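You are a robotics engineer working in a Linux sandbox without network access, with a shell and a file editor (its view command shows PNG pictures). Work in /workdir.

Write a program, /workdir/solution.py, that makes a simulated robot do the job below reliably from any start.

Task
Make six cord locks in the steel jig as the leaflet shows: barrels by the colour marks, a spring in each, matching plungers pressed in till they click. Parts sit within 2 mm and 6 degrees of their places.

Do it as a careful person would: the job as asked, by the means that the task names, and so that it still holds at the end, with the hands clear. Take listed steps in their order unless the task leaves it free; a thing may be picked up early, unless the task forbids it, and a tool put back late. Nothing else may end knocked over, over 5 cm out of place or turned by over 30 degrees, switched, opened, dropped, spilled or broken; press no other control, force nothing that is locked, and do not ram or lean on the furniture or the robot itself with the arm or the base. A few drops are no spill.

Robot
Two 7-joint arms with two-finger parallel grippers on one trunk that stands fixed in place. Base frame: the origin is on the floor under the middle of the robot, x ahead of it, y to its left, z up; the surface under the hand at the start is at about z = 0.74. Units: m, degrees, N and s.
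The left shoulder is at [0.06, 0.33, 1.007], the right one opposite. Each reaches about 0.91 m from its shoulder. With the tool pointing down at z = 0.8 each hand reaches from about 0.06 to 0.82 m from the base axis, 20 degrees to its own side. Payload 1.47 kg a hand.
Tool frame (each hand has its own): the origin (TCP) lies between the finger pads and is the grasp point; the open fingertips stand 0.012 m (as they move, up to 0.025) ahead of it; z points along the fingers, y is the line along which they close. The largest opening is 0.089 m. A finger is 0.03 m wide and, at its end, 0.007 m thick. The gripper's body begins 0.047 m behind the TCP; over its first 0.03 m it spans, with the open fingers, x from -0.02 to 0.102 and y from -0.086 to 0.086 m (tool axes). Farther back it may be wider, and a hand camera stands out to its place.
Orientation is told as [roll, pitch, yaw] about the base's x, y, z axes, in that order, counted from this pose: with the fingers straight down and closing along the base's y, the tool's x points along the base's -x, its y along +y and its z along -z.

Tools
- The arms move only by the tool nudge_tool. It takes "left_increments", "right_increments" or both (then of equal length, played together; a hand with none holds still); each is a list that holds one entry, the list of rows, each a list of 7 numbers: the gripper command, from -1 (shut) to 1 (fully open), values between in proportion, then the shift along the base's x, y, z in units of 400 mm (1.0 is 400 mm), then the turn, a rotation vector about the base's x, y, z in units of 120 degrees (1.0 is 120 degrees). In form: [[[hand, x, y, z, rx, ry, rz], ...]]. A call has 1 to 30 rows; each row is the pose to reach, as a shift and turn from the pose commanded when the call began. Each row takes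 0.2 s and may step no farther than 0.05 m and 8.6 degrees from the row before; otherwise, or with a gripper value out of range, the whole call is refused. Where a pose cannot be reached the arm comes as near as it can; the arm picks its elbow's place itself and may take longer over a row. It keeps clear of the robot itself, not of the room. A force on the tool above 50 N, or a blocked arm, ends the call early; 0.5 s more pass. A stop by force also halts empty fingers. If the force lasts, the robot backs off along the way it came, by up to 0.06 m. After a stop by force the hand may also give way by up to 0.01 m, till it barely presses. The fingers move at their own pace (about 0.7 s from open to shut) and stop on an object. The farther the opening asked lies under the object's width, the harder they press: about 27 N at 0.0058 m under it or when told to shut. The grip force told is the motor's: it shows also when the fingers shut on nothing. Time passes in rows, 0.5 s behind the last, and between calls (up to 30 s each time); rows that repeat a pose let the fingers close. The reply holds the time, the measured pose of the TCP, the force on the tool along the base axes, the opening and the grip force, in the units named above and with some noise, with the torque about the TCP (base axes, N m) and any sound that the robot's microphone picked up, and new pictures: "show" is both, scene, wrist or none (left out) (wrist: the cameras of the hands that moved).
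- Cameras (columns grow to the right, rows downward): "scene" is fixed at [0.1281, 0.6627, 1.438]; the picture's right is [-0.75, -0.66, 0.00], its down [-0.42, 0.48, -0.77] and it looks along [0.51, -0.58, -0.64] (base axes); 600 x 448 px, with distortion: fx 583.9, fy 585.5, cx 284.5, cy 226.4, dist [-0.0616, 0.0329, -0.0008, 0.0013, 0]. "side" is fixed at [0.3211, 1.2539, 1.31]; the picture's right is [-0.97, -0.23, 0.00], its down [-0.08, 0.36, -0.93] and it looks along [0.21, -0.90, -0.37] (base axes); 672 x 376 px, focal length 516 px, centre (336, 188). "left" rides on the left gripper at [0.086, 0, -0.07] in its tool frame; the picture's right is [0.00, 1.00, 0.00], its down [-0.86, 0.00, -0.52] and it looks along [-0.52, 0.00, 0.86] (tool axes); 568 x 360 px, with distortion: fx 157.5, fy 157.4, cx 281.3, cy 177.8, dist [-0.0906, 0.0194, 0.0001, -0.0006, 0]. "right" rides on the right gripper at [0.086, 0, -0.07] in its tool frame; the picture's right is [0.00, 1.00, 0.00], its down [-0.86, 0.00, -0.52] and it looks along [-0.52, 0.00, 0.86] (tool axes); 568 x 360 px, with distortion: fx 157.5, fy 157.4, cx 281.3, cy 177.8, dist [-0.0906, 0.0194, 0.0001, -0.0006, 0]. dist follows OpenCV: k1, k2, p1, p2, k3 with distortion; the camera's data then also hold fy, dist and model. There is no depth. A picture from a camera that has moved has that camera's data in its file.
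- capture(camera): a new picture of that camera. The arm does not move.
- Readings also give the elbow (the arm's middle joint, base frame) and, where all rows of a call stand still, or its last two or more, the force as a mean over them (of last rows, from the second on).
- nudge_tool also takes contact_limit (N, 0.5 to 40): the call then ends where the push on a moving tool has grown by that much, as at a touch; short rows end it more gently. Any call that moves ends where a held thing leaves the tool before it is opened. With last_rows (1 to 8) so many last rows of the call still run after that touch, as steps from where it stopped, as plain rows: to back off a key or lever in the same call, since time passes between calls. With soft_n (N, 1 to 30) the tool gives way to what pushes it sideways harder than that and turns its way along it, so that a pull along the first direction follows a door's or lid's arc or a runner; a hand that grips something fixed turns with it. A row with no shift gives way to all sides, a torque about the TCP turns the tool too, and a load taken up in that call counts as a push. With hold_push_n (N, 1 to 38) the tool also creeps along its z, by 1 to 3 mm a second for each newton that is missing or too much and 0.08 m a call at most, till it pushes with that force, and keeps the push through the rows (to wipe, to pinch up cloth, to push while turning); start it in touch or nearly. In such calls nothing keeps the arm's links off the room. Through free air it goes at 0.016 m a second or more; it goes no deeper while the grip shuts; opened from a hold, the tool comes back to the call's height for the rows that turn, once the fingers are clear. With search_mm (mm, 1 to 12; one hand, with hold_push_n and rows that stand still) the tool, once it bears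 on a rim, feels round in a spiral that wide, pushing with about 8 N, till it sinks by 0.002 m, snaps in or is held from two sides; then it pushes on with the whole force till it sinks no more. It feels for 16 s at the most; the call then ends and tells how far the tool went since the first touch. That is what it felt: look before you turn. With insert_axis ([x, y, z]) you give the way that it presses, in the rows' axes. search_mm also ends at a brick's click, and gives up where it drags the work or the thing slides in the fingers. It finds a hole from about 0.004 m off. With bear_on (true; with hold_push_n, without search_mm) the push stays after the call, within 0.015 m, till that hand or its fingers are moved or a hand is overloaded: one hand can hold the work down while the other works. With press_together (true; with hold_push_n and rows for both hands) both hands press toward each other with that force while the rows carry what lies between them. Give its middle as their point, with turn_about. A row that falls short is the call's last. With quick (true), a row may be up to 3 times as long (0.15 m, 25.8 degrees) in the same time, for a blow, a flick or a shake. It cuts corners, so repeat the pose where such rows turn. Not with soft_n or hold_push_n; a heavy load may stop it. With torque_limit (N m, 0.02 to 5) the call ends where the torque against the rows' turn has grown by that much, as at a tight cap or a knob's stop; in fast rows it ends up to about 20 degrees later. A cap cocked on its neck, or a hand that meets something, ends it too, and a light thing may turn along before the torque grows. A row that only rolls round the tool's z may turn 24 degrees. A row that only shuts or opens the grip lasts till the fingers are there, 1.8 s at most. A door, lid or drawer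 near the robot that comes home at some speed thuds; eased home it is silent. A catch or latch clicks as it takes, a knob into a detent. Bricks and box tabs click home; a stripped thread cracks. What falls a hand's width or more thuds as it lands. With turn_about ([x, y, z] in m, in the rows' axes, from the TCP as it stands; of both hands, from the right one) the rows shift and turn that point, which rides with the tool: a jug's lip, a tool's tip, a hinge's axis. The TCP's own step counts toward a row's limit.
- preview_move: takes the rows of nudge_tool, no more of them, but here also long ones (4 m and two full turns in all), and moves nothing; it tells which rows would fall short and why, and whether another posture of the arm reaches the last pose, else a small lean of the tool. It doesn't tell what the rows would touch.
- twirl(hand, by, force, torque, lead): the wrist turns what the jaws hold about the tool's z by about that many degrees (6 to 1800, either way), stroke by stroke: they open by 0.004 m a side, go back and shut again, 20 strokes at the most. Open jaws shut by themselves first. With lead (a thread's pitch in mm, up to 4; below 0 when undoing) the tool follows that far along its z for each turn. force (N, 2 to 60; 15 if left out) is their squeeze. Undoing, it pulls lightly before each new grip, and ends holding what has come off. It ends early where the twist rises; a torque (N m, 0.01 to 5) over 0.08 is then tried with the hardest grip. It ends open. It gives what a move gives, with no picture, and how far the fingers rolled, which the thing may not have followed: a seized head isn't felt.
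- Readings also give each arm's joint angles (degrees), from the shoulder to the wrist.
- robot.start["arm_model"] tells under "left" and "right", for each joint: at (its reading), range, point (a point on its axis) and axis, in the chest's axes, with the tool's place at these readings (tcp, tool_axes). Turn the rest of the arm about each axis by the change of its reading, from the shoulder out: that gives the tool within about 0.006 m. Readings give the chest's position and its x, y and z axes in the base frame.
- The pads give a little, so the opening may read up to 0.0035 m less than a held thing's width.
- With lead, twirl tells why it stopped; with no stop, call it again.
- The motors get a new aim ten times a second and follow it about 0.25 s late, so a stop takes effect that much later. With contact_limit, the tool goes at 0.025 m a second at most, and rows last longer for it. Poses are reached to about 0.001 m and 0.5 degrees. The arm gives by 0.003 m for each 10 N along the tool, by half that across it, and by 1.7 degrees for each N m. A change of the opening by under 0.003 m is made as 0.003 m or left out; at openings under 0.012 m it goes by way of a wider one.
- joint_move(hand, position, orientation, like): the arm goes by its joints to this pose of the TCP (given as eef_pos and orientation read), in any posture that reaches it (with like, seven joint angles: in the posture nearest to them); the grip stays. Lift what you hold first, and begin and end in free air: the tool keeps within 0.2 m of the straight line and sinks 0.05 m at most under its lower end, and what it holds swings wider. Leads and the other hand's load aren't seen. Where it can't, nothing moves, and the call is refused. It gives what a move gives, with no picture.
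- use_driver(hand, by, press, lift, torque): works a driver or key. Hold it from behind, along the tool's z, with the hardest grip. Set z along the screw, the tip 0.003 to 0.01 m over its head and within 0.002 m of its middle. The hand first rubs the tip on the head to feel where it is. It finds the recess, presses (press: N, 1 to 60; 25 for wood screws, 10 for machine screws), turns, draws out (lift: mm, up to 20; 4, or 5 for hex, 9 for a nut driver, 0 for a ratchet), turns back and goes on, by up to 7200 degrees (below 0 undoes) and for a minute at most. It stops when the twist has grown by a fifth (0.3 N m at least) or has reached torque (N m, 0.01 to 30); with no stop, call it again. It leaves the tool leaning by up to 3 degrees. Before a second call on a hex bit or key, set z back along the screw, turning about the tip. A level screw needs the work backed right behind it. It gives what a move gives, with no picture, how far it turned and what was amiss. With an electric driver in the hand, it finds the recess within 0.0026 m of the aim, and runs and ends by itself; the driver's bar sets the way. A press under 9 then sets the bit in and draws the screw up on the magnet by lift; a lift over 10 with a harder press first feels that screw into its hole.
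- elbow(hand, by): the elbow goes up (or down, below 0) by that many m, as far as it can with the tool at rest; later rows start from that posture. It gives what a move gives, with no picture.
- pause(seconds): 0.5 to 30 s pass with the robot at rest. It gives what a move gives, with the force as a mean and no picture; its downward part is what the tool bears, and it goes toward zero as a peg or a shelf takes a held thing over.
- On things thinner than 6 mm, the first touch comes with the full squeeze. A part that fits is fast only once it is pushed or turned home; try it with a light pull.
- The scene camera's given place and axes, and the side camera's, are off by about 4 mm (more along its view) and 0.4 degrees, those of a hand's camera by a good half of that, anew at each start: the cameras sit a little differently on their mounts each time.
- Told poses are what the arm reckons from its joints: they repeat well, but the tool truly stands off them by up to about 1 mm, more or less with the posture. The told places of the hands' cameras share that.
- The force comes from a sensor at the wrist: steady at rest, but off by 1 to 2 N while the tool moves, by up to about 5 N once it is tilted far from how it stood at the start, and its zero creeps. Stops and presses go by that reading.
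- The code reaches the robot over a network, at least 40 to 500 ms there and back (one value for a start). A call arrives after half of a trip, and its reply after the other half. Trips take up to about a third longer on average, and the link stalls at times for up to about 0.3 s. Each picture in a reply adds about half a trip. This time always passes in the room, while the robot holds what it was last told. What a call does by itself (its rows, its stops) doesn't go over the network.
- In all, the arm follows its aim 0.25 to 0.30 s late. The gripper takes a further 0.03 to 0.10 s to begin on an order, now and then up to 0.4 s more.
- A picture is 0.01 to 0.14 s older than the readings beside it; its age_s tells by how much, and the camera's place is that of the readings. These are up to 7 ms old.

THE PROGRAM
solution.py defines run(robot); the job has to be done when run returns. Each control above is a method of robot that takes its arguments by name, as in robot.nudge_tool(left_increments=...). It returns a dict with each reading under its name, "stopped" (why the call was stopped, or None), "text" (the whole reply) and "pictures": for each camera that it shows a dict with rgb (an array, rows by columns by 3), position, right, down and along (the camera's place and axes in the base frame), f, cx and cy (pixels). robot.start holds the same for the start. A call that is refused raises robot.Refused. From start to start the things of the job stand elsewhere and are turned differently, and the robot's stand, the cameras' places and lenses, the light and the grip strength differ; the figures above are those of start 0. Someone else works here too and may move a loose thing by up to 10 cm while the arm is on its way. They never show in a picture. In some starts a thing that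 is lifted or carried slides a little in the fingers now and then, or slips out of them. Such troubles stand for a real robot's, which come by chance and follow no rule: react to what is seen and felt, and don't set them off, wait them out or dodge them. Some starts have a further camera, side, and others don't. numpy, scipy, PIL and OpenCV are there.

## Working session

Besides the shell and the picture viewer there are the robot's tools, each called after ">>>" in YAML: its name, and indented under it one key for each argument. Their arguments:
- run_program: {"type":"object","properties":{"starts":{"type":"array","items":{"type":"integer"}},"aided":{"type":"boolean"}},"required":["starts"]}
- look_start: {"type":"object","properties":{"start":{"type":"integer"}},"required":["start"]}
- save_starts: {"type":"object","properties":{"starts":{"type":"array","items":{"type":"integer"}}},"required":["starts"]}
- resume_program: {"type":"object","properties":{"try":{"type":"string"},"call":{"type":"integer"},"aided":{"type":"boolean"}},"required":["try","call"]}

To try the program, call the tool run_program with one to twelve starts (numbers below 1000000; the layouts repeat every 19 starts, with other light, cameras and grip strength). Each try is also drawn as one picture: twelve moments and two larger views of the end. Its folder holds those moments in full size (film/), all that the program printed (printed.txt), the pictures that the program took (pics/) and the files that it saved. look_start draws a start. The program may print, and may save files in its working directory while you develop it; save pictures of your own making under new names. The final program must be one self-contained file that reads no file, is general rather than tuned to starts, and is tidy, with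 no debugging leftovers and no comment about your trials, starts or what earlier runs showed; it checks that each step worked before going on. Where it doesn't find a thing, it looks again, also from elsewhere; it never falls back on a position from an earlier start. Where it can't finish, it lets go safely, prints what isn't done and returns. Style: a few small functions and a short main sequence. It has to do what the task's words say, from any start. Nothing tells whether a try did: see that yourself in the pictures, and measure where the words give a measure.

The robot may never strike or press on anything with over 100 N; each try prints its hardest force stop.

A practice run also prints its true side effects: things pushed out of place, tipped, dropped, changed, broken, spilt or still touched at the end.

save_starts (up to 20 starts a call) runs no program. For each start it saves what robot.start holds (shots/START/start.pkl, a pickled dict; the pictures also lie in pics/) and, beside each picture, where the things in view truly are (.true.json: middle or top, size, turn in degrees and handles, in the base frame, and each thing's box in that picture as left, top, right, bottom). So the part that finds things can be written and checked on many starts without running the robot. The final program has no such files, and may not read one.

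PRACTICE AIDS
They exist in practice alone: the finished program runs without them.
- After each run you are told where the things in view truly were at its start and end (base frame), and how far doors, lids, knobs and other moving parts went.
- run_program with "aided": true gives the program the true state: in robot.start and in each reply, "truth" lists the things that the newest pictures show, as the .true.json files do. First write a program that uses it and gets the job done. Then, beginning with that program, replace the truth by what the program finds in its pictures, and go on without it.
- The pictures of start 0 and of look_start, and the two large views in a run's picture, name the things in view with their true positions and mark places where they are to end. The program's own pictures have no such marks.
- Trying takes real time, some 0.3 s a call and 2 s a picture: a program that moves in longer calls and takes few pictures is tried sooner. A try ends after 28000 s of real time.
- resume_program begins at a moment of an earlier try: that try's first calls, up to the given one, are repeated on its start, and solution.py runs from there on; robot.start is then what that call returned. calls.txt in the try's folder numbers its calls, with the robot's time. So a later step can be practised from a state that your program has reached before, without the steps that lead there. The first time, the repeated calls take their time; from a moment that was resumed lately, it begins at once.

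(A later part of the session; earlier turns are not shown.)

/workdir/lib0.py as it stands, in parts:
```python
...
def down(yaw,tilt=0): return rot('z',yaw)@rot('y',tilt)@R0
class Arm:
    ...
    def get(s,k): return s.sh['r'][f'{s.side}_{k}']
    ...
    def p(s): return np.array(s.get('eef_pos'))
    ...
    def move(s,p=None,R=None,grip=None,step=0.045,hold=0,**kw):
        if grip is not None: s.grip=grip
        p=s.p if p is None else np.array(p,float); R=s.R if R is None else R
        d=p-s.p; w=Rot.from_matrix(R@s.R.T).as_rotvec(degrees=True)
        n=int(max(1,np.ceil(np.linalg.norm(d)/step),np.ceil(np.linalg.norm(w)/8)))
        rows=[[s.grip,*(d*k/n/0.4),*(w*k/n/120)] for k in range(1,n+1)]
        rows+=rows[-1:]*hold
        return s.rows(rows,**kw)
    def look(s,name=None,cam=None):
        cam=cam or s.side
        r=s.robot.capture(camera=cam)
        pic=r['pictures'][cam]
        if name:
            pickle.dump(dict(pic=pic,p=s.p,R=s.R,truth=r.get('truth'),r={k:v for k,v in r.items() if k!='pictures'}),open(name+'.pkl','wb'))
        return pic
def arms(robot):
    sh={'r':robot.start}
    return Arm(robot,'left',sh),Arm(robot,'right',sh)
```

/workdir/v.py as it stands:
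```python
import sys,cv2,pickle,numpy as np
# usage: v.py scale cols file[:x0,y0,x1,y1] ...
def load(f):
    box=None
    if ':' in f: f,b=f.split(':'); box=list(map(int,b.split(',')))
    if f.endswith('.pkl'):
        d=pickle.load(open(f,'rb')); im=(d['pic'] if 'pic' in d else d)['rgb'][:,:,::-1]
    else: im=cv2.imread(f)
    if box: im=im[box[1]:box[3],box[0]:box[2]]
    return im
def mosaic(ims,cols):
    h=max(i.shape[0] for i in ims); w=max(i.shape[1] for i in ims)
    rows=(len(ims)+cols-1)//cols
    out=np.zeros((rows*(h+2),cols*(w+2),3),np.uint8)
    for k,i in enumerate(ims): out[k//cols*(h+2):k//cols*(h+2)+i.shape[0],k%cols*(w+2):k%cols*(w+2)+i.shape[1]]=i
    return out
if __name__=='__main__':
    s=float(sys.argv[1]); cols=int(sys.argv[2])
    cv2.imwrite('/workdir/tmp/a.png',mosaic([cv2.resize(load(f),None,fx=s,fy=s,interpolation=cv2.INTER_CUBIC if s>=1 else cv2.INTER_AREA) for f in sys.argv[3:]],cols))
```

View /workdir/tmp/a.png

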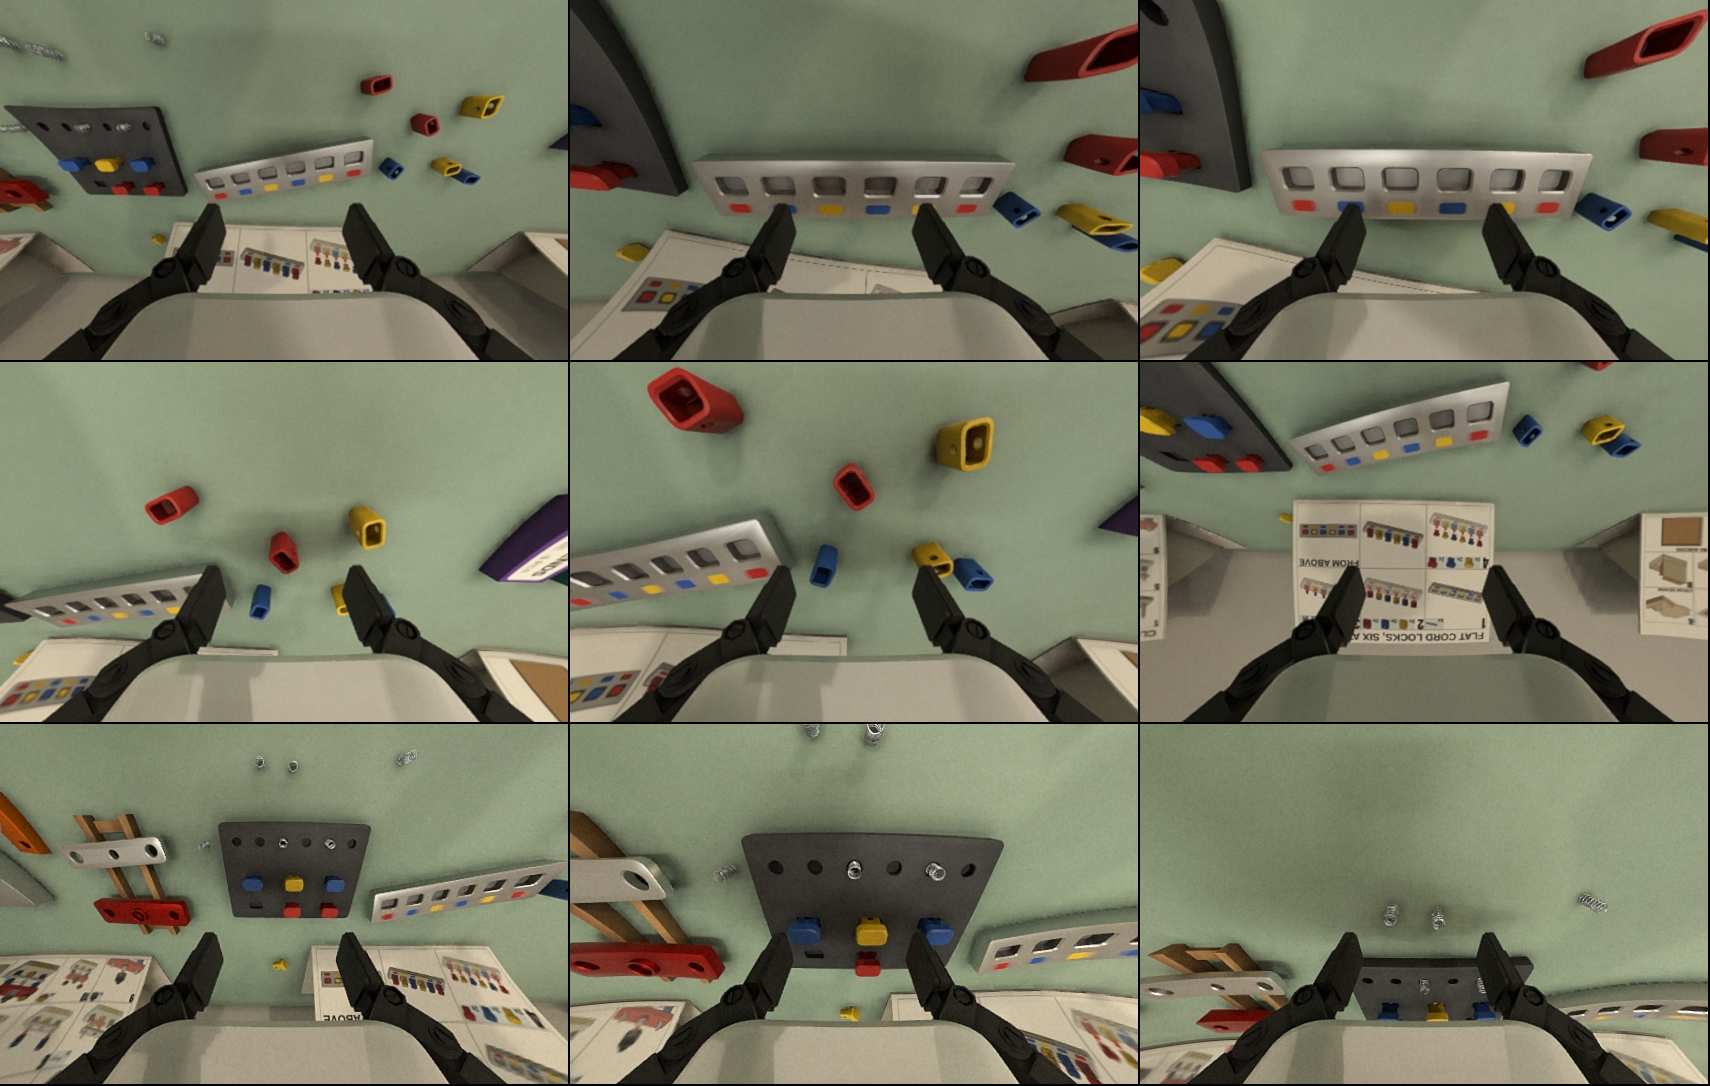

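```bash
cd /workdir/runs/002_start0; python3 ../../v.py 4 2 jig_lo2.pkl:110,130,310,230 jig_lo2.pkl:290,130,490,230 bar1.pkl:240,40,440,140 bar1.pkl:40,0,240,100 tray_lo.pkl:190,130,390,260 spr.pkl:220,160,420,290
```

```text
(no output)
```

View /workdir/tmp/a.png

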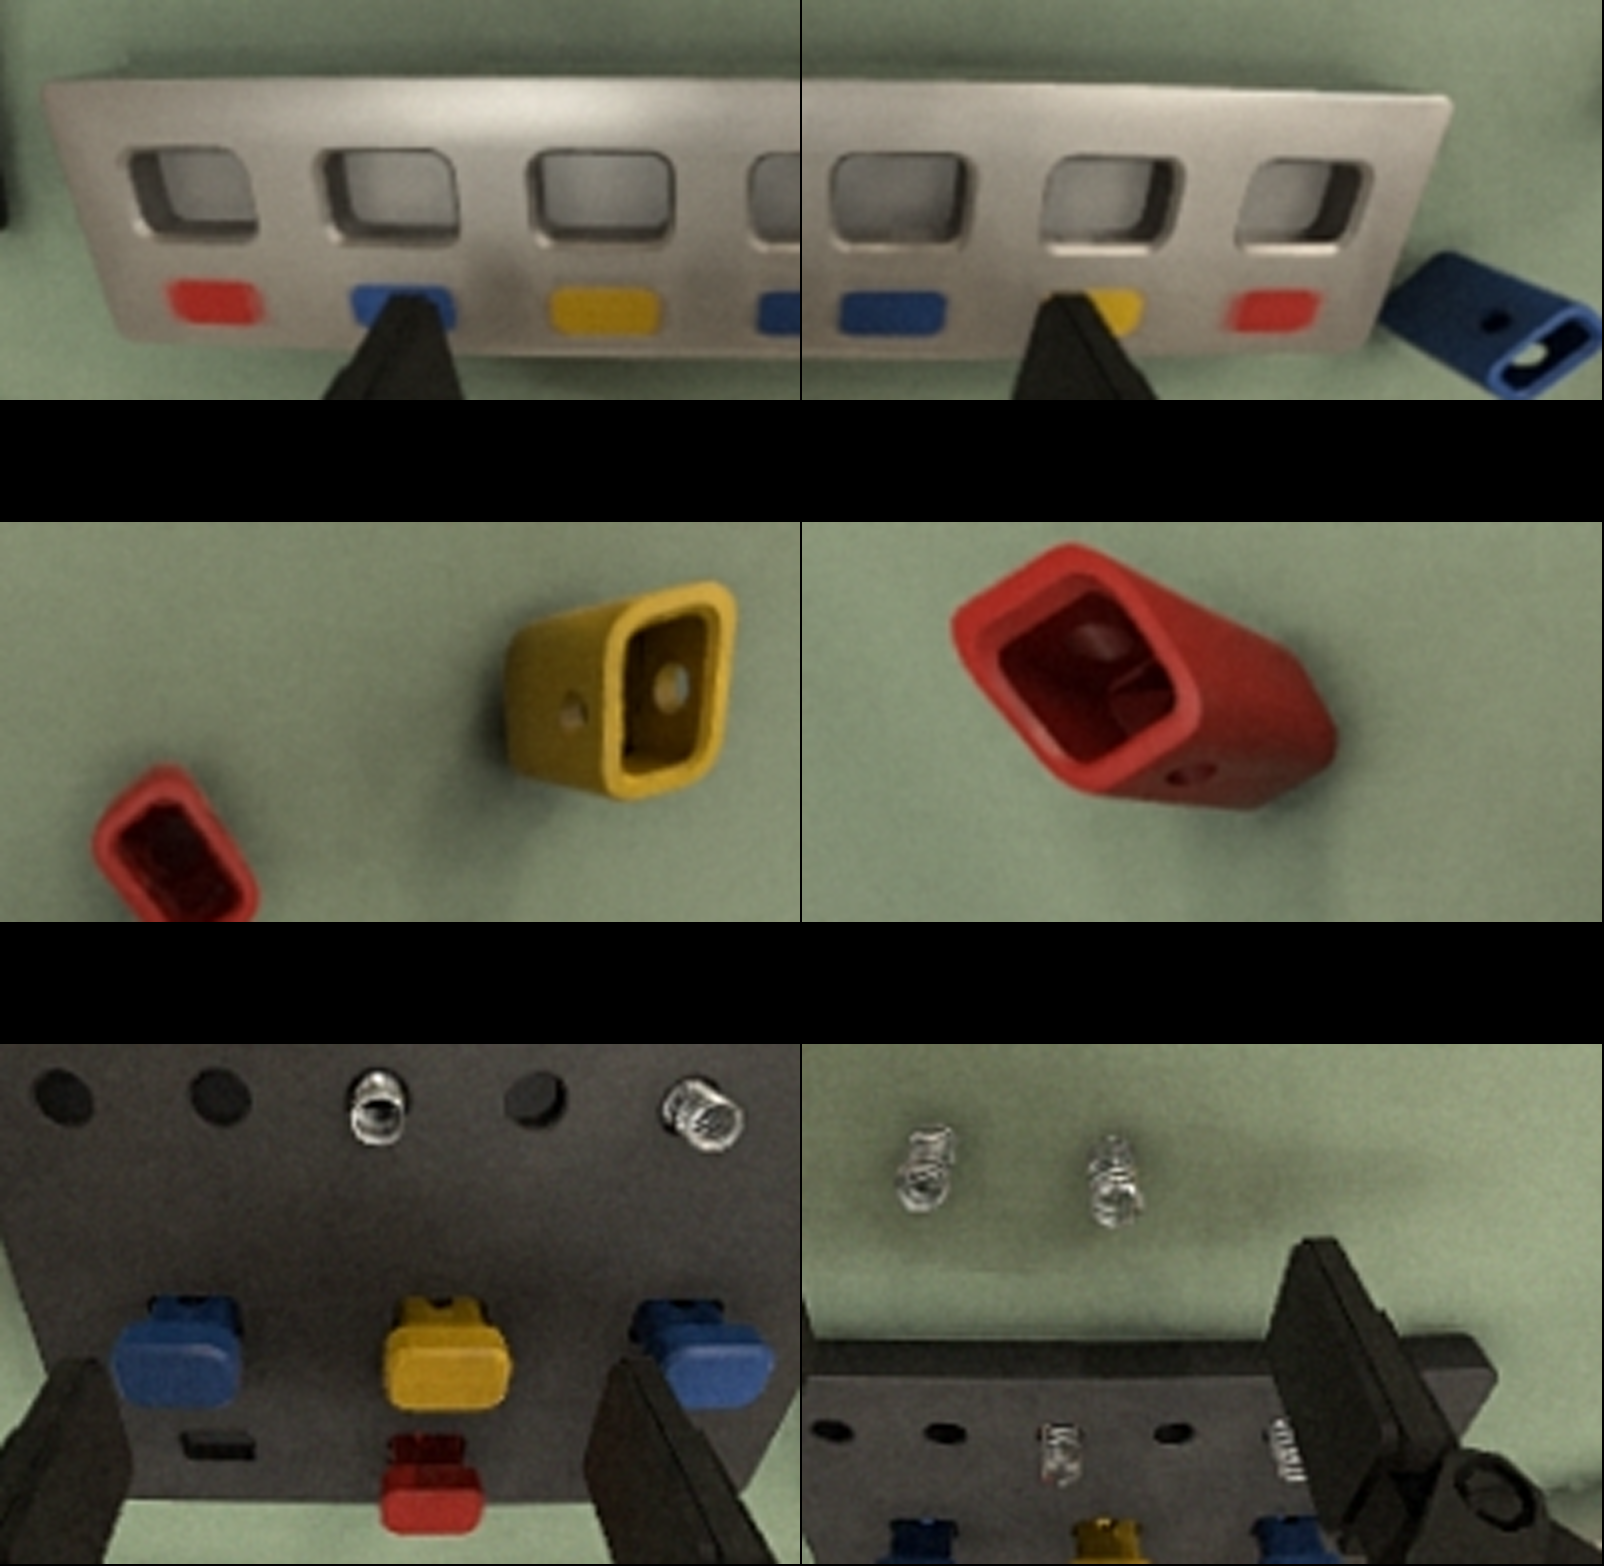

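```bash
cd /workdir; cat > geo.py <<'E'
import numpy as np, cv2, pickle
def project(pic,P):
    d=np.asarray(P,float)-pic['position']
    z=d@pic['along']; x=d@pic['right']/z; y=d@pic['down']/z
    k1,k2,p1,p2,k3=pic.get('dist',np.zeros(5)); r2=x*x+y*y
    k=1+r2*(k1+r2*(k2+r2*k3))
    return np.stack([pic['f']*(x*k+2*p1*x*y+p2*(r2+2*x*x))+pic['cx'],pic.get('fy',pic['f'])*(y*k+p1*(r2+2*y*y)+2*p2*x*y)+pic['cy']],-1)
def rectify(pic,c,yaw,w,h,res,grid=0.005):
    a=np.radians(yaw); ex=np.array([np.cos(a),np.sin(a),0]); ey=np.array([-np.sin(a),np.cos(a),0])
    u=np.arange(-w/2,w/2,res); v=np.arange(h/2,-h/2,-res)
    P=np.array(c)+u[None,:,None]*ex+v[:,None,None]*ey
    uv=project(pic,P).astype(np.float32)
    im=cv2.remap(pic['rgb'][:,:,::-1].copy(),uv[...,0],uv[...,1],cv2.INTER_CUBIC)
    if grid:
        for i,x in enumerate(u):
            if abs(x/grid-round(x/grid))<res/grid/2-1e-9:
                for j,y in enumerate(v):
                    if abs(y/grid-round(y/grid))<res/grid/2-1e-9: cv2.circle(im,(i,j),2 if abs(x)<res/2 or abs(y)<res/2 else 1,(255,0,255),-1)
    return im
def L(f): return pickle.load(open(f,'rb'))
E
python3 -c "
from geo import *
from v import mosaic
d='runs/002_start0/'
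a=rectify(L(d+'jig_lo2.pkl')['pic'],[0.699,0.16,0.76],102,0.3,0.075,0.0002)
b=rectify(L(d+'jig_hi.pkl')['pic'],[0.699,0.16,0.76],102,0.3,0.075,0.0002)
c=rectify(L(d+'bar1.pkl')['pic'],[0.593,0.429,0.77],-163,0.05,0.0375,0.0001)
e=rectify(L(d+'bar1.pkl')['pic'],[0.573,0.275,0.77],110,0.05,0.0375,0.0001)
f=rectify(L(d+'bar1.pkl')['pic'],[0.619,0.361,0.77],-143,0.05,0.0375,0.0001)
g=rectify(L(d+'tray_lo.pkl')['pic'],[0.676,-0.111,0.752],-91,0.3,0.15,0.0003,0.01)
cv2.imwrite('tmp/a.png',np.vstack([a[:,:1500],b[:,:1500],np.hstack([c,e,f])[:,:1500],cv2.copyMakeBorder(g,0,0,0,1500-g.shape[1],0)]))
"
```

```text
(no output)
```

View /workdir/tmp/a.png

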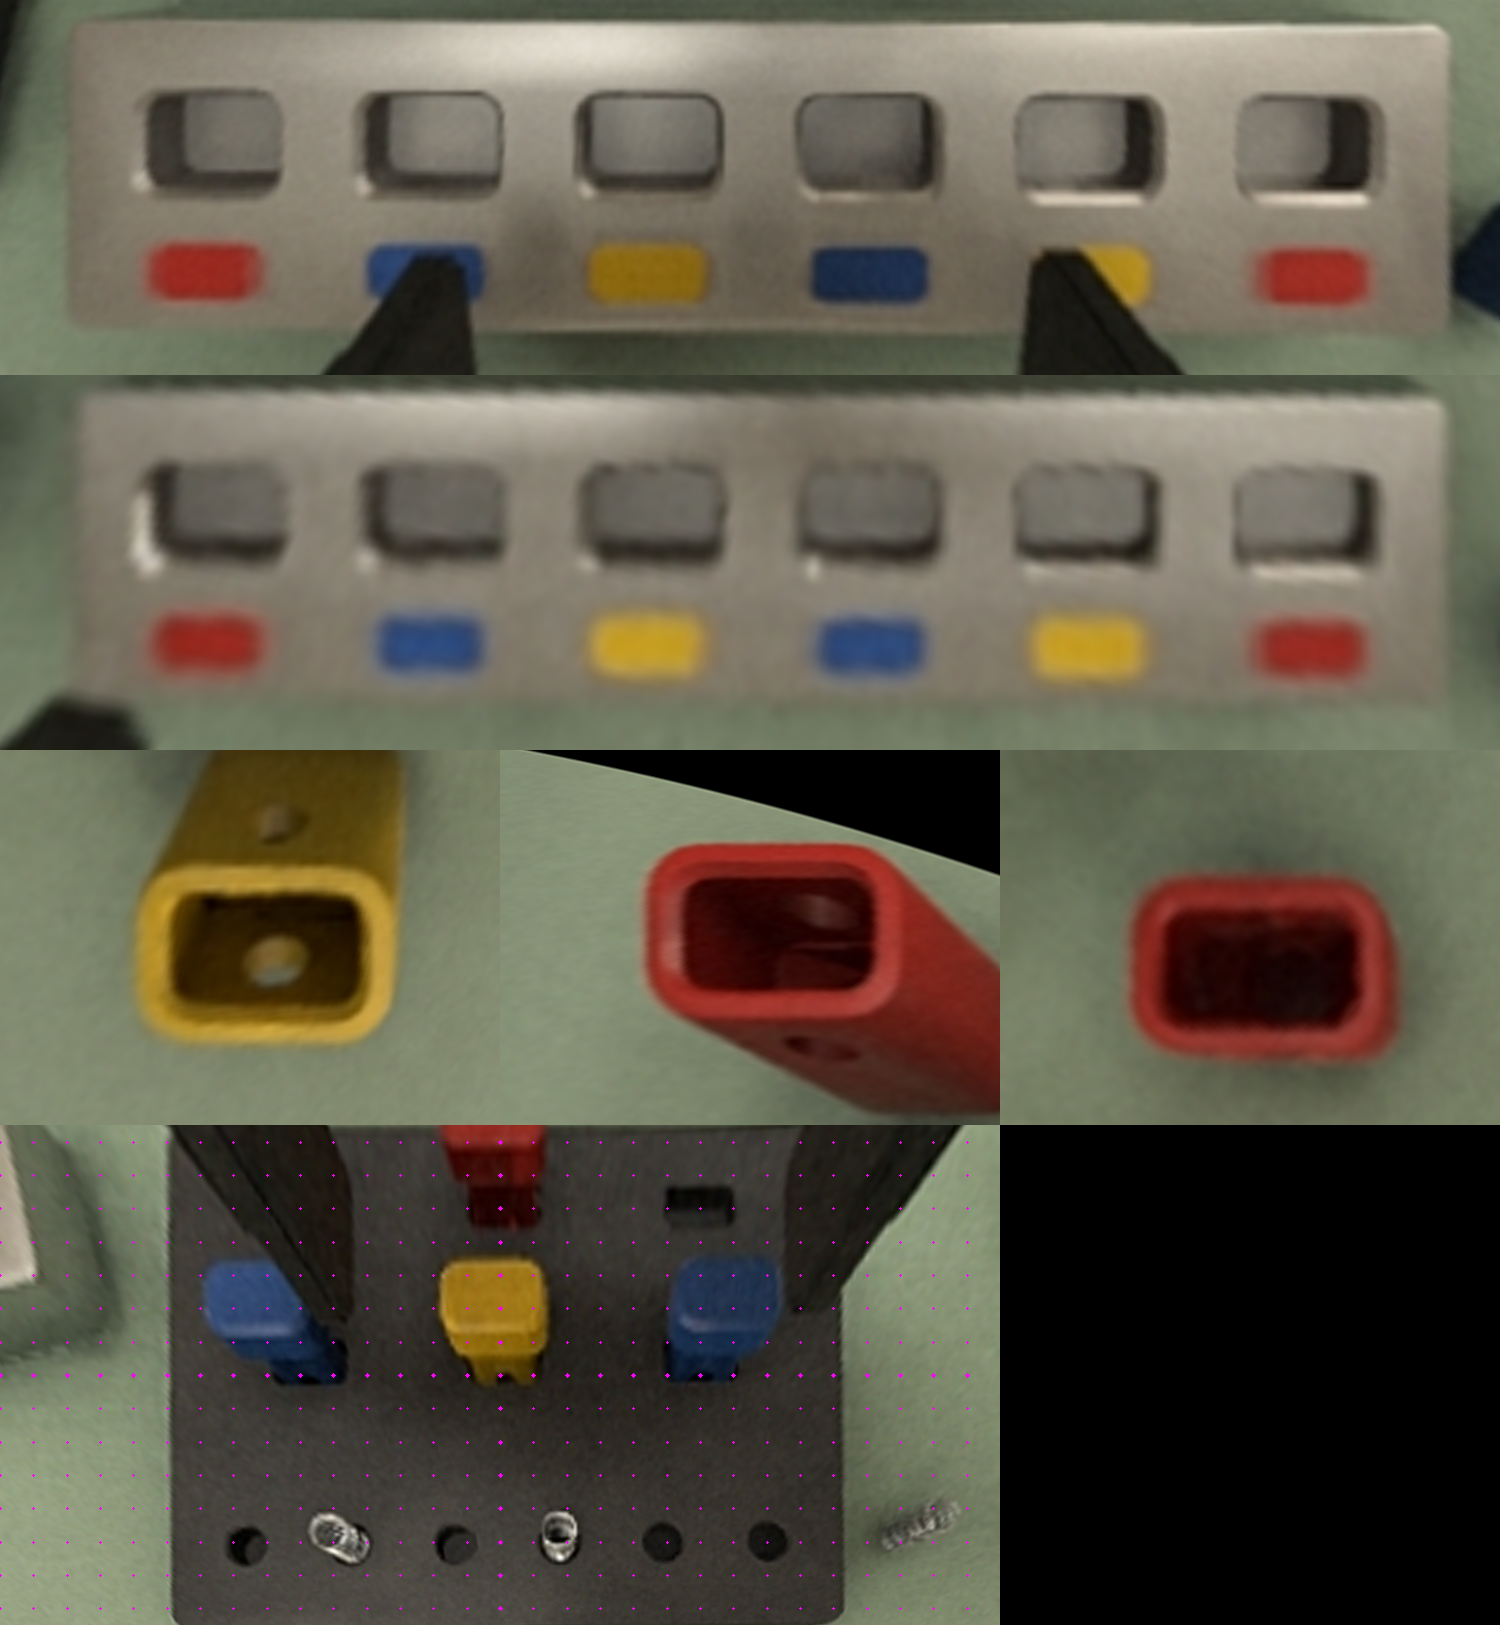

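```bash
cd /workdir; cat >> lib0.py <<'E'
def st(A,tag=''):
    r=A.sh['r']
    extra=[l for l in r['text'].split('\n') if not l.startswith(('left_','right_','chest','time_s','truth')) and 'joints allow' not in l]
    print(tag,'p',A.get('eef_pos'),'o',A.get('orientation'),'F',A.get('force'),'T',A.get('wrist_torque'),'w',A.get('width'),A.get('grasp_force'),'q',A.get('joint angles'),extra)
def fine(A,p,R,**kw):
    A.move(p,R,**kw); A.move(p,R)
def tr(robot,A,word,near,rad=0.03):
    r=robot.capture(camera='scene')
    for t in r['truth']:
        if np.hypot(t['centre'][0]-near[0],t['centre'][1]-near[1])<rad: print('   truth',t)
def g(w): return w/0.0888*2-1
E
cat lib0.py > solution.py; cat >> solution.py <<'E'
def run(robot):
    L,Rr=arms(robot)
    L.sh['r']=robot.joint_move(hand='right',position=[0.45,-0.4,0.95],orientation=[0,0,180],like=[0,10,0,110,0,80,0]); st(Rr,'jm')
    L.sh['r']=robot.joint_move(hand='left',position=[0.45,0.33,0.95],orientation=[0,0,180],like=[0,10,0,110,0,80,0]); st(L,'jm')
    L.look('open')
    for w in (0.06,0.04,0.026,0.01,0.0):
        L.move(grip=g(w),hold=4); st(L,f'w{w}'); L.look(f'w{int(w*1000)}')
    L.move([0.42,0.2,0.775],down(180)); st(L)
    L.move([0.42,0.2,0.755],down(180),contact_limit=2,step=0.002); st(L,'touch closed')
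    L.move([0.42,0.2,0.775],down(180),grip=g(0.04),hold=3)
    L.move([0.42,0.2,0.755],down(180),contact_limit=2,step=0.002); st(L,'touch 40')
    L.move([0.42,0.2,0.79],down(180),grip=g(0.0),hold=3)
    L.move([0.42,0.2,0.775],down(180,-40),hold=1)
    L.move([0.42,0.2,0.75],down(180,-40),contact_limit=2,step=0.002); st(L,'touch tilt -40')
    L.move([0.42,0.2,0.79],down(180,-40))
    L.move([0.45,0.33,0.87],down(180),grip=g(0.045))
    a=np.radians(163); ex=np.array([np.cos(a),np.sin(a),0]); ey=np.array([-np.sin(a),np.cos(a),0])
    P=np.array([0.602,0.312,0])+0.022*ex+0.006*ey
    Z=lambda p,z:[p[0],p[1],z]
    b=[0.676,0.473]; Rb=down(-159)
    L.move(Z(b,0.85),Rb); fine(L,Z(b,0.81),Rb); st(L); L.look('b_hover')
    fine(L,Z(b,0.781),Rb); L.look('b_at')
    L.move(grip=-1); st(L,'grasp barrel'); L.look('b_held')
    L.move(Z(b,0.83),Rb)
    Rj=down(163)
    L.move(Z(P,0.83),Rj); fine(L,Z(P,0.806),Rj); st(L,'over'); L.look('b_over')
    for k in range(12):
        L.move(L.p-[0,0,0.002],Rj,hold=1); st(L)
        if L.get('force')[2]>6: break
    L.look('b_in')
    L.move(grip=g(0.035)); L.move(Z(P,0.83),Rj); L.look('b_done'); tr(robot,L,'',P)
    L.move(Z(P-0.086*ex*-1*-1,0.82),Rj); L.look('b_done2')
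    s=[0.554,0.152]; Rs=down(180)
    L.move(Z(s,0.84),Rs,grip=g(0.024)); fine(L,Z(s,0.805),Rs); L.look('s_hover')
    fine(L,Z(s,0.784),Rs); L.look('s_at')
    L.move(grip=-1); st(L,'grasp spring'); L.look('s_held')
    L.move(Z(s,0.84),Rs); L.look('s_up')
    L.move(Z(P,0.84),Rj); fine(L,Z(P,0.82),Rj); st(L,'over'); L.look('s_over')
    for k in range(12):
        L.move(L.p-[0,0,0.002],Rj,hold=1); st(L)
        if L.get('force')[2]>2: break
    L.move(L.p+[0,0,0.001],Rj,hold=1)
    L.look('s_in')
    L.move(grip=g(0.024)); st(L); L.move(Z(P,0.83),Rj); L.look('s_done'); tr(robot,L,'',P)
    L.move(Z(P+0.086*ex,0.82),Rj); L.look('s_done2')
    s=[0.608,0.131]; Rs=down(179)
    L.move(Z(s,0.84),Rs,grip=g(0.04)); fine(L,Z(s,0.815),Rs); L.look('p_hover')
    fine(L,Z(s,0.792),Rs); L.look('p_at')
    L.move(grip=-1); st(L,'grasp plunger'); L.look('p_held')
    L.move(Z(s,0.85),Rs); L.look('p_up')
    Rj=down(163-90)
    L.move(Z(P,0.85),Rj); fine(L,Z(P,0.83),Rj); st(L,'over'); L.look('p_over')
    for k in range(25):
        L.move(L.p-[0,0,0.002],Rj,hold=1); st(L)
        if L.get('force')[2]>30: break
    L.look('p_in'); tr(robot,L,'',P)
    L.move(grip=g(0.04)); st(L); L.move(Z(P,0.83),Rj); L.look('p_done'); tr(robot,L,'',P)
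E
```

```text
(no output)
```

>>> run_program:
  starts: [18]
  aided: true

```text
start 18: the program ran to its end; ended at 129 s after 126 calls; force stops 0; side effects: none; picture: runs/003_start18/film.png
truly, at the start (base frame, m): steel lock jig middle [0.602, 0.312, 0.75], turned 163.0 degrees; red flat barrel middle [0.583, 0.443, 0.755], turned 14.0 degrees; large lock spring middle [0.554, 0.152, 0.756], turned -91.0 degrees; blue flat barrel middle [0.722, 0.482, 0.755], turned -117.0 degrees; large lock spring middle [0.554, 0.121, 0.756], turned -41.0 degrees; yellow flat barrel middle [0.545, 0.528, 0.755], turned -81.0 degrees; large lock spring middle [0.553, 0.09, 0.756], turned 9.0 degrees; blue flat barrel middle [0.676, 0.473, 0.755], turned -159.0 degrees; large lock spring middle [0.552, 0.059, 0.756], turned 59.0 degrees; yellow flat barrel middle [0.628, 0.632, 0.755], turned -30.0 degrees; large lock spring middle [0.552, 0.028, 0.756], turned 109.0 degrees; red flat barrel middle [0.503, 0.466, 0.755], turned 63.0 degrees; large lock spring middle [0.409, -0.045, 0.749], turned -10.0 degrees; red flat plunger middle [0.834, 0.043, 0.748], turned -63.0 degrees; blue flat plunger middle [0.608, 0.131, 0.761], turned -91.0 degrees; yellow flat plunger middle [0.804, -0.081, 0.748], turned -121.0 degrees
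truly, at the end (base frame, m): steel lock jig middle [0.602, 0.312, 0.75], turned 163.0 degrees; red flat barrel middle [0.583, 0.443, 0.755], turned 14.0 degrees; blue flat barrel middle [0.722, 0.482, 0.755], turned -117.0 degrees; large lock spring middle [0.553, 0.121, 0.756], turned -41.0 degrees; yellow flat barrel middle [0.545, 0.528, 0.755], turned -81.0 degrees; large lock spring middle [0.552, 0.09, 0.756], turned 9.0 degrees; blue flat barrel middle [0.579, 0.313, 0.765], turned 163.0 degrees; large lock spring middle [0.552, 0.059, 0.756], turned 59.0 degrees; yellow flat barrel middle [0.628, 0.632, 0.755], turned -30.0 degrees; large lock spring middle [0.551, 0.028, 0.756], turned 109.0 degrees; red flat barrel middle [0.503, 0.466, 0.755], turned 63.0 degrees; large lock spring middle [0.409, -0.045, 0.749], turned -10.0 degrees; red flat plunger middle [0.834, 0.043, 0.748], turned -63.0 degrees; blue flat plunger middle [0.579, 0.313, 0.785], turned 163.0 degrees; yellow flat plunger middle [0.804, -0.081, 0.748], turned -121.0 degrees; blue flat plunger middle [0.617, -0.06, 0.748], turned 60.0 degrees
43.1, -98.0] ['heard: snap']
 p [0.581, 0.3128, 0.8114] o [0.0, 0.0, 73.0] F [-5.6, -0.2, 17.4] T [0.07, 0.26, 0.01] w 0.0259 27.5 q [-15.4, 23.0, 18.2, 115.7, -10.3, 42.8, -98.0] []
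 p [0.5805, 0.3129, 0.8107] o [-0.1, -0.1, 73.0] F [-6.0, -0.2, 18.8] T [0.08, 0.24, 0.02] w 0.0259 27.8 q [-15.3, 23.0, 18.1, 115.9, -10.4, 42.6, -97.9] []
 p [0.5806, 0.3127, 0.8087] o [-0.1, -0.1, 73.0] F [-5.5, 0.2, 18.7] T [0.1, 0.17, 0.0] w 0.0259 27.9 q [-15.3, 23.2, 18.1, 116.0, -10.5, 42.3, -97.8] []
 p [0.5806, 0.3127, 0.8065] o [-0.1, 0.1, 73.0] F [-5.5, 0.1, 18.9] T [0.12, 0.14, 0.01] w 0.0259 27.9 q [-15.4, 23.5, 18.1, 115.9, -10.5, 42.0, -97.9] []
 p [0.5804, 0.313, 0.8046] o [0.4, 0.0, 73.0] F [-6.8, -0.1, 19.6] T [0.06, 0.23, 0.02] w 0.0256 28.3 q [-15.1, 23.9, 17.9, 115.5, -10.7, 42.5, -97.7] []
 p [0.5802, 0.3131, 0.8045] o [-0.1, 0.1, 73.0] F [-8.5, -0.4, 24.5] T [0.1, 0.33, 0.02] w 0.0256 28.0 q [-15.4, 23.7, 18.0, 116.0, -10.5, 41.8, -97.9] []
 p [0.5803, 0.3131, 0.8042] o [0.0, 0.2, 73.0] F [-10.1, -0.2, 27.9] T [0.1, 0.41, 0.02] w 0.0256 28.1 q [-15.4, 23.8, 18.0, 115.9, -10.5, 41.9, -97.9] []
 p [0.5805, 0.3131, 0.8039] o [0.0, 0.2, 73.0] F [-11.3, -0.1, 29.8] T [0.1, 0.45, 0.02] w 0.0256 28.0 q [-15.3, 23.9, 18.0, 115.8, -10.6, 41.9, -97.9] []
 p [0.5807, 0.3128, 0.8039] o [0.3, -0.3, 73.0] F [-13.2, 0.0, 33.5] T [0.05, 0.46, 0.03] w 0.0256 27.9 q [-14.8, 24.0, 17.7, 115.6, -11.2, 42.3, -97.2] []
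   truth {'name': 'steel lock jig', 'centre': [0.602, 0.312, 0.75], 'size': [0.276, 0.062, 0.02], 'yaw': 163.0, 'tilt': 0, 'foot_top_z': [0.74, 0.76]}
   truth {'name': 'blue flat barrel', 'centre': [0.58, 0.313, 0.765], 'size': [0.026, 0.018, 0.03], 'yaw': 163.0, 'tilt': 1, 'foot_top_z': [0.749, 0.78]}
   truth {'name': 'blue flat plunger', 'centre': [0.581, 0.313, 0.785], 'size': [0.026, 0.018, 0.028], 'yaw': 163.0, 'tilt': 2, 'foot_top_z': [0.77, 0.799]}
 p [0.5803, 0.313, 0.8041] o [0.3, -0.3, 73.1] F [0.2, -0.1, 0.3] T [0.03, 0.04, 0.0] w 0.0396 0.1 q [-14.9, 23.7, 17.8, 115.9, -11.0, 42.2, -97.2] []
   truth {'name': 'steel lock jig', 'centre': [0.602, 0.312, 0.75], 'size': [0.276, 0.062, 0.02], 'yaw': 163.0, 'tilt': 0, 'foot_top_z': [0.74, 0.76]}
   truth {'name': 'blue flat barrel', 'centre': [0.579, 0.313, 0.765], 'size': [0.026, 0.018, 0.03], 'yaw': 163.0, 'tilt': 0, 'foot_top_z': [0.75, 0.78]}
   truth {'name': 'blue flat plunger', 'centre': [0.579, 0.313, 0.785], 'size': [0.026, 0.018, 0.028], 'yaw': 163.0, 'tilt': 0, 'foot_top_z': [0.771, 0.799]}
```

```bash
cd /workdir/runs/003_start18; cut -c1-210 printed.txt | sed 's/q \[.*\] \[\]$//' | head -75; grep -E '^(jm|over)' printed.txt | cut -c1-200; python3 ../../v.py 2 4 $(for n in b_hover b_at b_held b_over b_in b_done b_done2 s_hover s_at s_held s_up s_over s_in s_done s_done2 p_hover p_held p_up p_over p_in; do echo $n.pkl:181,130,381,290; done)
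```

```text
jm p [0.4496, -0.3999, 0.9504] o [0.1, -0.1, 180.0] F [0.0, -0.1, 0.2] T [0.02, 0.01, 0.0] w 0.0887 0.0 
jm p [0.4503, 0.3298, 0.9497] o [0.1, 0.1, -179.8] F [0.1, 0.0, 0.2] T [0.01, 0.02, 0.01] w 0.0887 0.0 
w0.06 p [0.4504, 0.3298, 0.9499] o [0.1, 0.2, -179.9] F [0.1, 0.1, 0.2] T [0.0, 0.02, 0.01] w 0.0599 0.1 
w0.04 p [0.4504, 0.3298, 0.9499] o [0.1, 0.2, -179.9] F [0.2, -0.1, 0.1] T [0.03, 0.02, 0.01] w 0.04 0.1 
w0.026 p [0.4504, 0.3298, 0.9499] o [0.1, 0.2, -179.9] F [0.1, 0.1, 0.2] T [0.0, 0.01, 0.01] w 0.0259 0.0 
w0.01 p [0.4504, 0.3298, 0.9499] o [0.1, 0.2, -179.9] F [0.2, 0.1, 0.1] T [0.0, 0.02, 0.01] w 0.0101 0.2 
w0.0 p [0.4504, 0.3298, 0.9499] o [0.1, 0.2, -179.9] F [0.1, 0.0, 0.2] T [0.02, 0.02, 0.01] w 0.0 22.9 
 p [0.4195, 0.2001, 0.7749] o [0.0, -0.2, -179.9] F [-0.1, -0.1, 0.2] T [0.0, 0.0, -0.01] w 0.0 23.3 
STOP stopped in row 7 (left hand): the force on the tool changed by as much as was asked; the commanded pose now lies on the row's line, as far along as the tool got
touch closed p [0.4197, 0.2004, 0.7644] o [0.1, -0.1, -179.9] F [0.1, -0.1, 0.1] T [0.03, 0.02, -0.01] w 0.0 22.9 q [9.7, 8.2, 9.7, 147.2, -3.0, 24.9, 22.1] ["stopped in row 7 (left hand): the force on the tool
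STOP stopped in row 7 (left hand): the force on the tool changed by as much as was asked; the commanded pose now lies on the row's line, as far along as the tool got
touch 40 p [0.4204, 0.1998, 0.7642] o [0.0, -0.2, -179.9] F [0.0, -0.2, 0.2] T [0.04, 0.01, -0.01] w 0.04 0.0 q [9.7, 8.3, 9.7, 147.0, -3.1, 25.1, 22.1] ["stopped in row 7 (left hand): the force on the tool cha
STOP stopped in row 5 (left hand): the force on the tool changed by as much as was asked; the commanded pose now lies on the row's line, as far along as the tool got
touch tilt -40 p [0.4196, 0.2003, 0.7684] o [0.1, -39.8, 179.9] F [0.4, 0.9, 1.7] T [-0.01, 0.03, 0.04] w 0.0 22.5 q [6.0, 32.7, 9.2, 109.3, 5.1, 76.9, 12.6] ["stopped in row 5 (left hand): the force on the too
 p [0.6752, 0.4735, 0.8092] o [0.0, -0.2, -158.9] F [0.2, 0.0, 0.3] T [0.02, 0.03, -0.01] w 0.0452 0.1 
grasp barrel p [0.6765, 0.4738, 0.7815] o [0.0, 0.2, -159.2] F [-0.2, -0.3, 0.3] T [0.06, -0.01, -0.01] w 0.018 28.2 
over p [0.5793, 0.313, 0.8066] o [-0.3, 0.2, 163.1] F [0.2, -0.2, 0.1] T [0.05, 0.04, 0.0] w 0.018 28.1 
 p [0.5797, 0.3127, 0.8046] o [0.1, 0.0, 163.1] F [0.2, 0.1, 0.0] T [-0.01, 0.04, -0.01] w 0.018 28.3 
 p [0.5796, 0.3126, 0.802] o [0.1, 0.0, 163.1] F [0.2, -0.4, 0.1] T [0.08, 0.04, -0.02] w 0.018 27.4 
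 p [0.5794, 0.3129, 0.8002] o [0.1, 0.0, 162.6] F [0.5, -0.1, 0.1] T [0.02, 0.09, 0.0] w 0.018 28.5 
 p [0.5794, 0.3126, 0.7986] o [-0.3, 0.3, 163.1] F [0.3, -0.7, 0.7] T [0.05, 0.05, 0.0] w 0.018 27.9 
 p [0.5799, 0.3123, 0.7964] o [-0.1, -0.4, 163.1] F [0.8, -1.0, 0.0] T [0.05, -0.06, 0.01] w 0.018 28.0 
 p [0.5796, 0.3126, 0.7942] o [0.2, 0.1, 163.1] F [0.7, 0.0, -0.2] T [0.01, 0.1, -0.01] w 0.018 28.5 
 p [0.5796, 0.3125, 0.7924] o [0.2, 0.1, 163.1] F [0.2, -0.4, -0.2] T [0.07, 0.04, -0.01] w 0.018 28.0 
 p [0.5801, 0.3125, 0.7914] o [0.0, -0.2, 162.6] F [0.9, -1.1, 2.0] T [-0.04, 0.02, -0.01] w 0.018 27.6 
 p [0.5798, 0.3126, 0.7913] o [-0.1, 0.0, 163.1] F [-3.1, -2.0, 7.3] T [-0.07, 0.19, 0.0] w 0.018 28.1 
   truth {'name': 'steel lock jig', 'centre': [0.602, 0.312, 0.75], 'size': [0.276, 0.062, 0.02], 'yaw': 163.0, 'tilt': 0, 'foot_top_z': [0.74, 0.76]}
   truth {'name': 'blue flat barrel', 'centre': [0.579, 0.313, 0.765], 'size': [0.026, 0.018, 0.03], 'yaw': 163.0, 'tilt': 0, 'foot_top_z': [0.75, 0.78]}
grasp spring p [0.5544, 0.1519, 0.7833] o [-0.1, 0.5, 179.9] F [0.2, -0.1, 0.0] T [0.03, 0.04, -0.01] w 0.0101 28.0 
over p [0.5781, 0.3133, 0.819] o [0.0, 0.1, 162.9] F [0.1, -0.4, 0.2] T [0.08, 0.04, -0.01] w 0.0101 28.4 
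 p [0.5787, 0.3131, 0.8173] o [-0.2, -0.3, 163.4] F [0.2, 0.2, -0.4] T [-0.01, 0.04, 0.0] w 0.0101 28.4 
 p [0.5785, 0.3127, 0.8147] o [0.0, 0.1, 162.8] F [0.0, -0.1, 0.1] T [0.03, 0.01, -0.01] w 0.0101 27.7 
 p [0.5784, 0.3128, 0.8128] o [0.0, 0.1, 162.8] F [-0.1, -0.1, 0.0] T [0.03, 0.0, 0.0] w 0.0101 28.2 
 p [0.5786, 0.3128, 0.8109] o [0.5, -0.1, 163.3] F [-0.2, -0.2, -0.1] T [0.04, -0.01, 0.0] w 0.0101 27.9 
 p [0.5785, 0.3128, 0.8088] o [0.0, 0.1, 162.8] F [0.2, 0.3, 0.2] T [-0.03, 0.03, -0.01] w 0.0101 27.8 
 p [0.5785, 0.3127, 0.8068] o [-0.2, -0.3, 163.3] F [0.3, -0.1, -0.1] T [0.02, 0.06, -0.01] w 0.0101 27.7 
 p [0.5788, 0.3128, 0.8047] o [0.0, 0.1, 162.8] F [0.2, -0.7, 0.1] T [0.11, 0.03, -0.02] w 0.0101 27.9 
 p [0.579, 0.3128, 0.8046] o [0.0, 0.1, 162.9] F [-1.1, -0.7, 3.4] T [0.13, 0.09, -0.01] w 0.0101 28.1 
 p [0.5786, 0.3126, 0.8036] o [0.0, 0.1, 163.3] F [0.3, -0.4, 0.2] T [0.07, 0.07, 0.0] w 0.0236 0.0 
   truth {'name': 'steel lock jig', 'centre': [0.602, 0.312, 0.75], 'size': [0.276, 0.062, 0.02], 'yaw': 163.0, 'tilt': 0, 'foot_top_z': [0.74, 0.76]}
   truth {'name': 'large lock spring', 'centre': [0.579, 0.313, 0.761], 'size': [0.01, 0.01, 0.018], 'yaw': -115.0, 'tilt': 0, 'foot_top_z': [0.752, 0.77]}
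   truth {'name': 'blue flat barrel', 'centre': [0.579, 0.313, 0.765], 'size': [0.026, 0.018, 0.03], 'yaw': 163.0, 'tilt': 0, 'foot_top_z': [0.75, 0.78]}
grasp plunger p [0.6084, 0.1313, 0.7918] o [0.0, -0.2, 178.8] F [0.0, -0.2, 0.2] T [0.02, 0.0, -0.01] w 0.0259 28.4 
over p [0.5792, 0.3125, 0.8291] o [0.4, -0.1, 72.9] F [0.1, 0.2, 0.4] T [-0.03, 0.03, -0.01] w 0.0259 28.2 
 p [0.5795, 0.3127, 0.8275] o [-0.1, 0.1, 72.9] F [0.2, 0.0, 0.0] T [0.02, 0.05, -0.01] w 0.0259 28.0 
 p [0.5792, 0.3126, 0.8254] o [-0.1, 0.1, 72.9] F [-0.2, -0.3, 0.1] T [0.05, -0.02, -0.01] w 0.0259 28.3 
 p [0.5794, 0.3125, 0.8243] o [-0.1, 0.1, 73.4] F [-0.1, -0.2, -0.2] T [0.05, -0.01, -0.01] w 0.0259 28.2 
 p [0.5791, 0.3126, 0.8224] o [0.0, -0.6, 72.9] F [0.5, -0.8, 1.9] T [0.05, 0.01, -0.02] w 0.0259 28.4 
 p [0.5791, 0.3125, 0.8195] o [-0.1, 0.1, 72.9] F [-0.1, -0.1, 0.0] T [0.01, 0.0, -0.01] w 0.0259 27.6 
 p [0.579, 0.3127, 0.8175] o [-0.1, 0.1, 72.9] F [0.3, 0.0, -0.3] T [-0.01, 0.05, -0.01] w 0.0259 27.7 
 p [0.5793, 0.3121, 0.8168] o [0.3, -0.1, 73.4] F [0.0, -1.1, 2.1] T [-0.02, 0.03, -0.01] w 0.0259 27.5 
 p [0.5793, 0.3122, 0.8165] o [0.0, 0.0, 73.0] F [-1.3, -1.3, 6.0] T [0.07, 0.08, 0.0] w 0.0259 28.1 
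 p [0.5795, 0.3122, 0.8165] o [-0.1, 0.1, 73.0] F [-1.2, -1.8, 7.4] T [0.02, 0.09, 0.01] w 0.0259 27.9 
 p [0.5799, 0.3121, 0.816] o [-0.1, 0.1, 73.0] F [-2.7, -1.9, 10.8] T [0.04, 0.14, 0.01] w 0.0259 28.5 
 p [0.5802, 0.3123, 0.8159] o [0.0, -0.1, 73.0] F [-4.2, -0.8, 14.6] T [0.08, 0.2, 0.0] w 0.0259 27.9 
 p [0.5804, 0.3124, 0.8155] o [-0.1, -0.2, 73.0] F [-5.3, -0.7, 17.2] T [0.1, 0.22, 0.02] w 0.0259 28.2 
 p [0.5807, 0.3124, 0.8137] o [0.0, 0.0, 73.0] F [-5.5, -0.4, 17.9] T [0.12, 0.29, 0.0] w 0.0259 28.5 q [-15.4, 22.7, 18.2, 115.7, -10.2, 43.1, -98.0] ['heard: snap']
 p [0.581, 0.3128, 0.8114] o [0.0, 0.0, 73.0] F [-5.6, -0.2, 17.4] T [0.07, 0.26, 0.01] w 0.0259 27.5 
 p [0.5805, 0.3129, 0.8107] o [-0.1, -0.1, 73.0] F [-6.0, -0.2, 18.8] T [0.08, 0.24, 0.02] w 0.0259 27.8 
 p [0.5806, 0.3127, 0.8087] o [-0.1, -0.1, 73.0] F [-5.5, 0.2, 18.7] T [0.1, 0.17, 0.0] w 0.0259 27.9 
 p [0.5806, 0.3127, 0.8065] o [-0.1, 0.1, 73.0] F [-5.5, 0.1, 18.9] T [0.12, 0.14, 0.01] w 0.0259 27.9 
 p [0.5804, 0.313, 0.8046] o [0.4, 0.0, 73.0] F [-6.8, -0.1, 19.6] T [0.06, 0.23, 0.02] w 0.0256 28.3 
 p [0.5802, 0.3131, 0.8045] o [-0.1, 0.1, 73.0] F [-8.5, -0.4, 24.5] T [0.1, 0.33, 0.02] w 0.0256 28.0 
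 p [0.5803, 0.3131, 0.8042] o [0.0, 0.2, 73.0] F [-10.1, -0.2, 27.9] T [0.1, 0.41, 0.02] w 0.0256 28.1 
 p [0.5805, 0.3131, 0.8039] o [0.0, 0.2, 73.0] F [-11.3, -0.1, 29.8] T [0.1, 0.45, 0.02] w 0.0256 28.0 
 p [0.5807, 0.3128, 0.8039] o [0.3, -0.3, 73.0] F [-13.2, 0.0, 33.5] T [0.05, 0.46, 0.03] w 0.0256 27.9 
   truth {'name': 'steel lock jig', 'centre': [0.602, 0.312, 0.75], 'size': [0.276, 0.062, 0.02], 'yaw': 163.0, 'tilt': 0, 'foot_top_z': [0.74, 0.76]}
   truth {'name': 'blue flat barrel', 'centre': [0.58, 0.313, 0.765], 'size': [0.026, 0.018, 0.03], 'yaw': 163.0, 'tilt': 1, 'foot_top_z': [0.749, 0.78]}
   truth {'name': 'blue flat plunger', 'centre': [0.581, 0.313, 0.785], 'size': [0.026, 0.018, 0.028], 'yaw': 163.0, 'tilt': 2, 'foot_top_z': [0.77, 0.799]}
 p [0.5803, 0.313, 0.8041] o [0.3, -0.3, 73.1] F [0.2, -0.1, 0.3] T [0.03, 0.04, 0.0] w 0.0396 0.1 
   truth {'name': 'steel lock jig', 'centre': [0.602, 0.312, 0.75], 'size': [0.276, 0.062, 0.02], 'yaw': 163.0, 'tilt': 0, 'foot_top_z': [0.74, 0.76]}
   truth {'name': 'blue flat barrel', 'centre': [0.579, 0.313, 0.765], 'size': [0.026, 0.018, 0.03], 'yaw': 163.0, 'tilt': 0, 'foot_top_z': [0.75, 0.78]}
   truth {'name': 'blue flat plunger', 'centre': [0.579, 0.313, 0.785], 'size': [0.026, 0.018, 0.028], 'yaw': 163.0, 'tilt': 0, 'foot_top_z': [0.771, 0.799]}
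jm p [0.4496, -0.3999, 0.9504] o [0.1, -0.1, 180.0] F [0.0, -0.1, 0.2] T [0.02, 0.01, 0.0] w 0.0887 0.0 q [-8.3, -12.9, -1.7, 133.4, -0.6, 59.7, -9.6] []
jm p [0.4503, 0.3298, 0.9497] o [0.1, 0.1, -179.8] F [0.1, 0.0, 0.2] T [0.01, 0.02, 0.01] w 0.0887 0.0 q [0.8, -14.1, -0.8, 134.7, -0.1, 59.3, 0.3] []
over p [0.5793, 0.313, 0.8066] o [-0.3, 0.2, 163.1] F [0.2, -0.2, 0.1] T [0.05, 0.04, 0.0] w 0.018 28.1 q [-2.7, 22.0, 4.9, 116.8, -3.2, 41.1, -12.7] []
over p [0.5781, 0.3133, 0.819] o [0.0, 0.1, 162.9] F [0.1, -0.4, 0.2] T [0.08, 0.04, -0.01] w 0.0101 28.4 q [-1.3, 20.5, 3.3, 116.5, -1.6, 42.9, -14.2] []
over p [0.5792, 0.3125, 0.8291] o [0.4, -0.1, 72.9] F [0.1, 0.2, 0.4] T [-0.03, 0.03, -0.01] w 0.0259 28.2 q [-15.6, 20.8, 18.6, 115.3, -9.5, 45.6, -98.5] []
```

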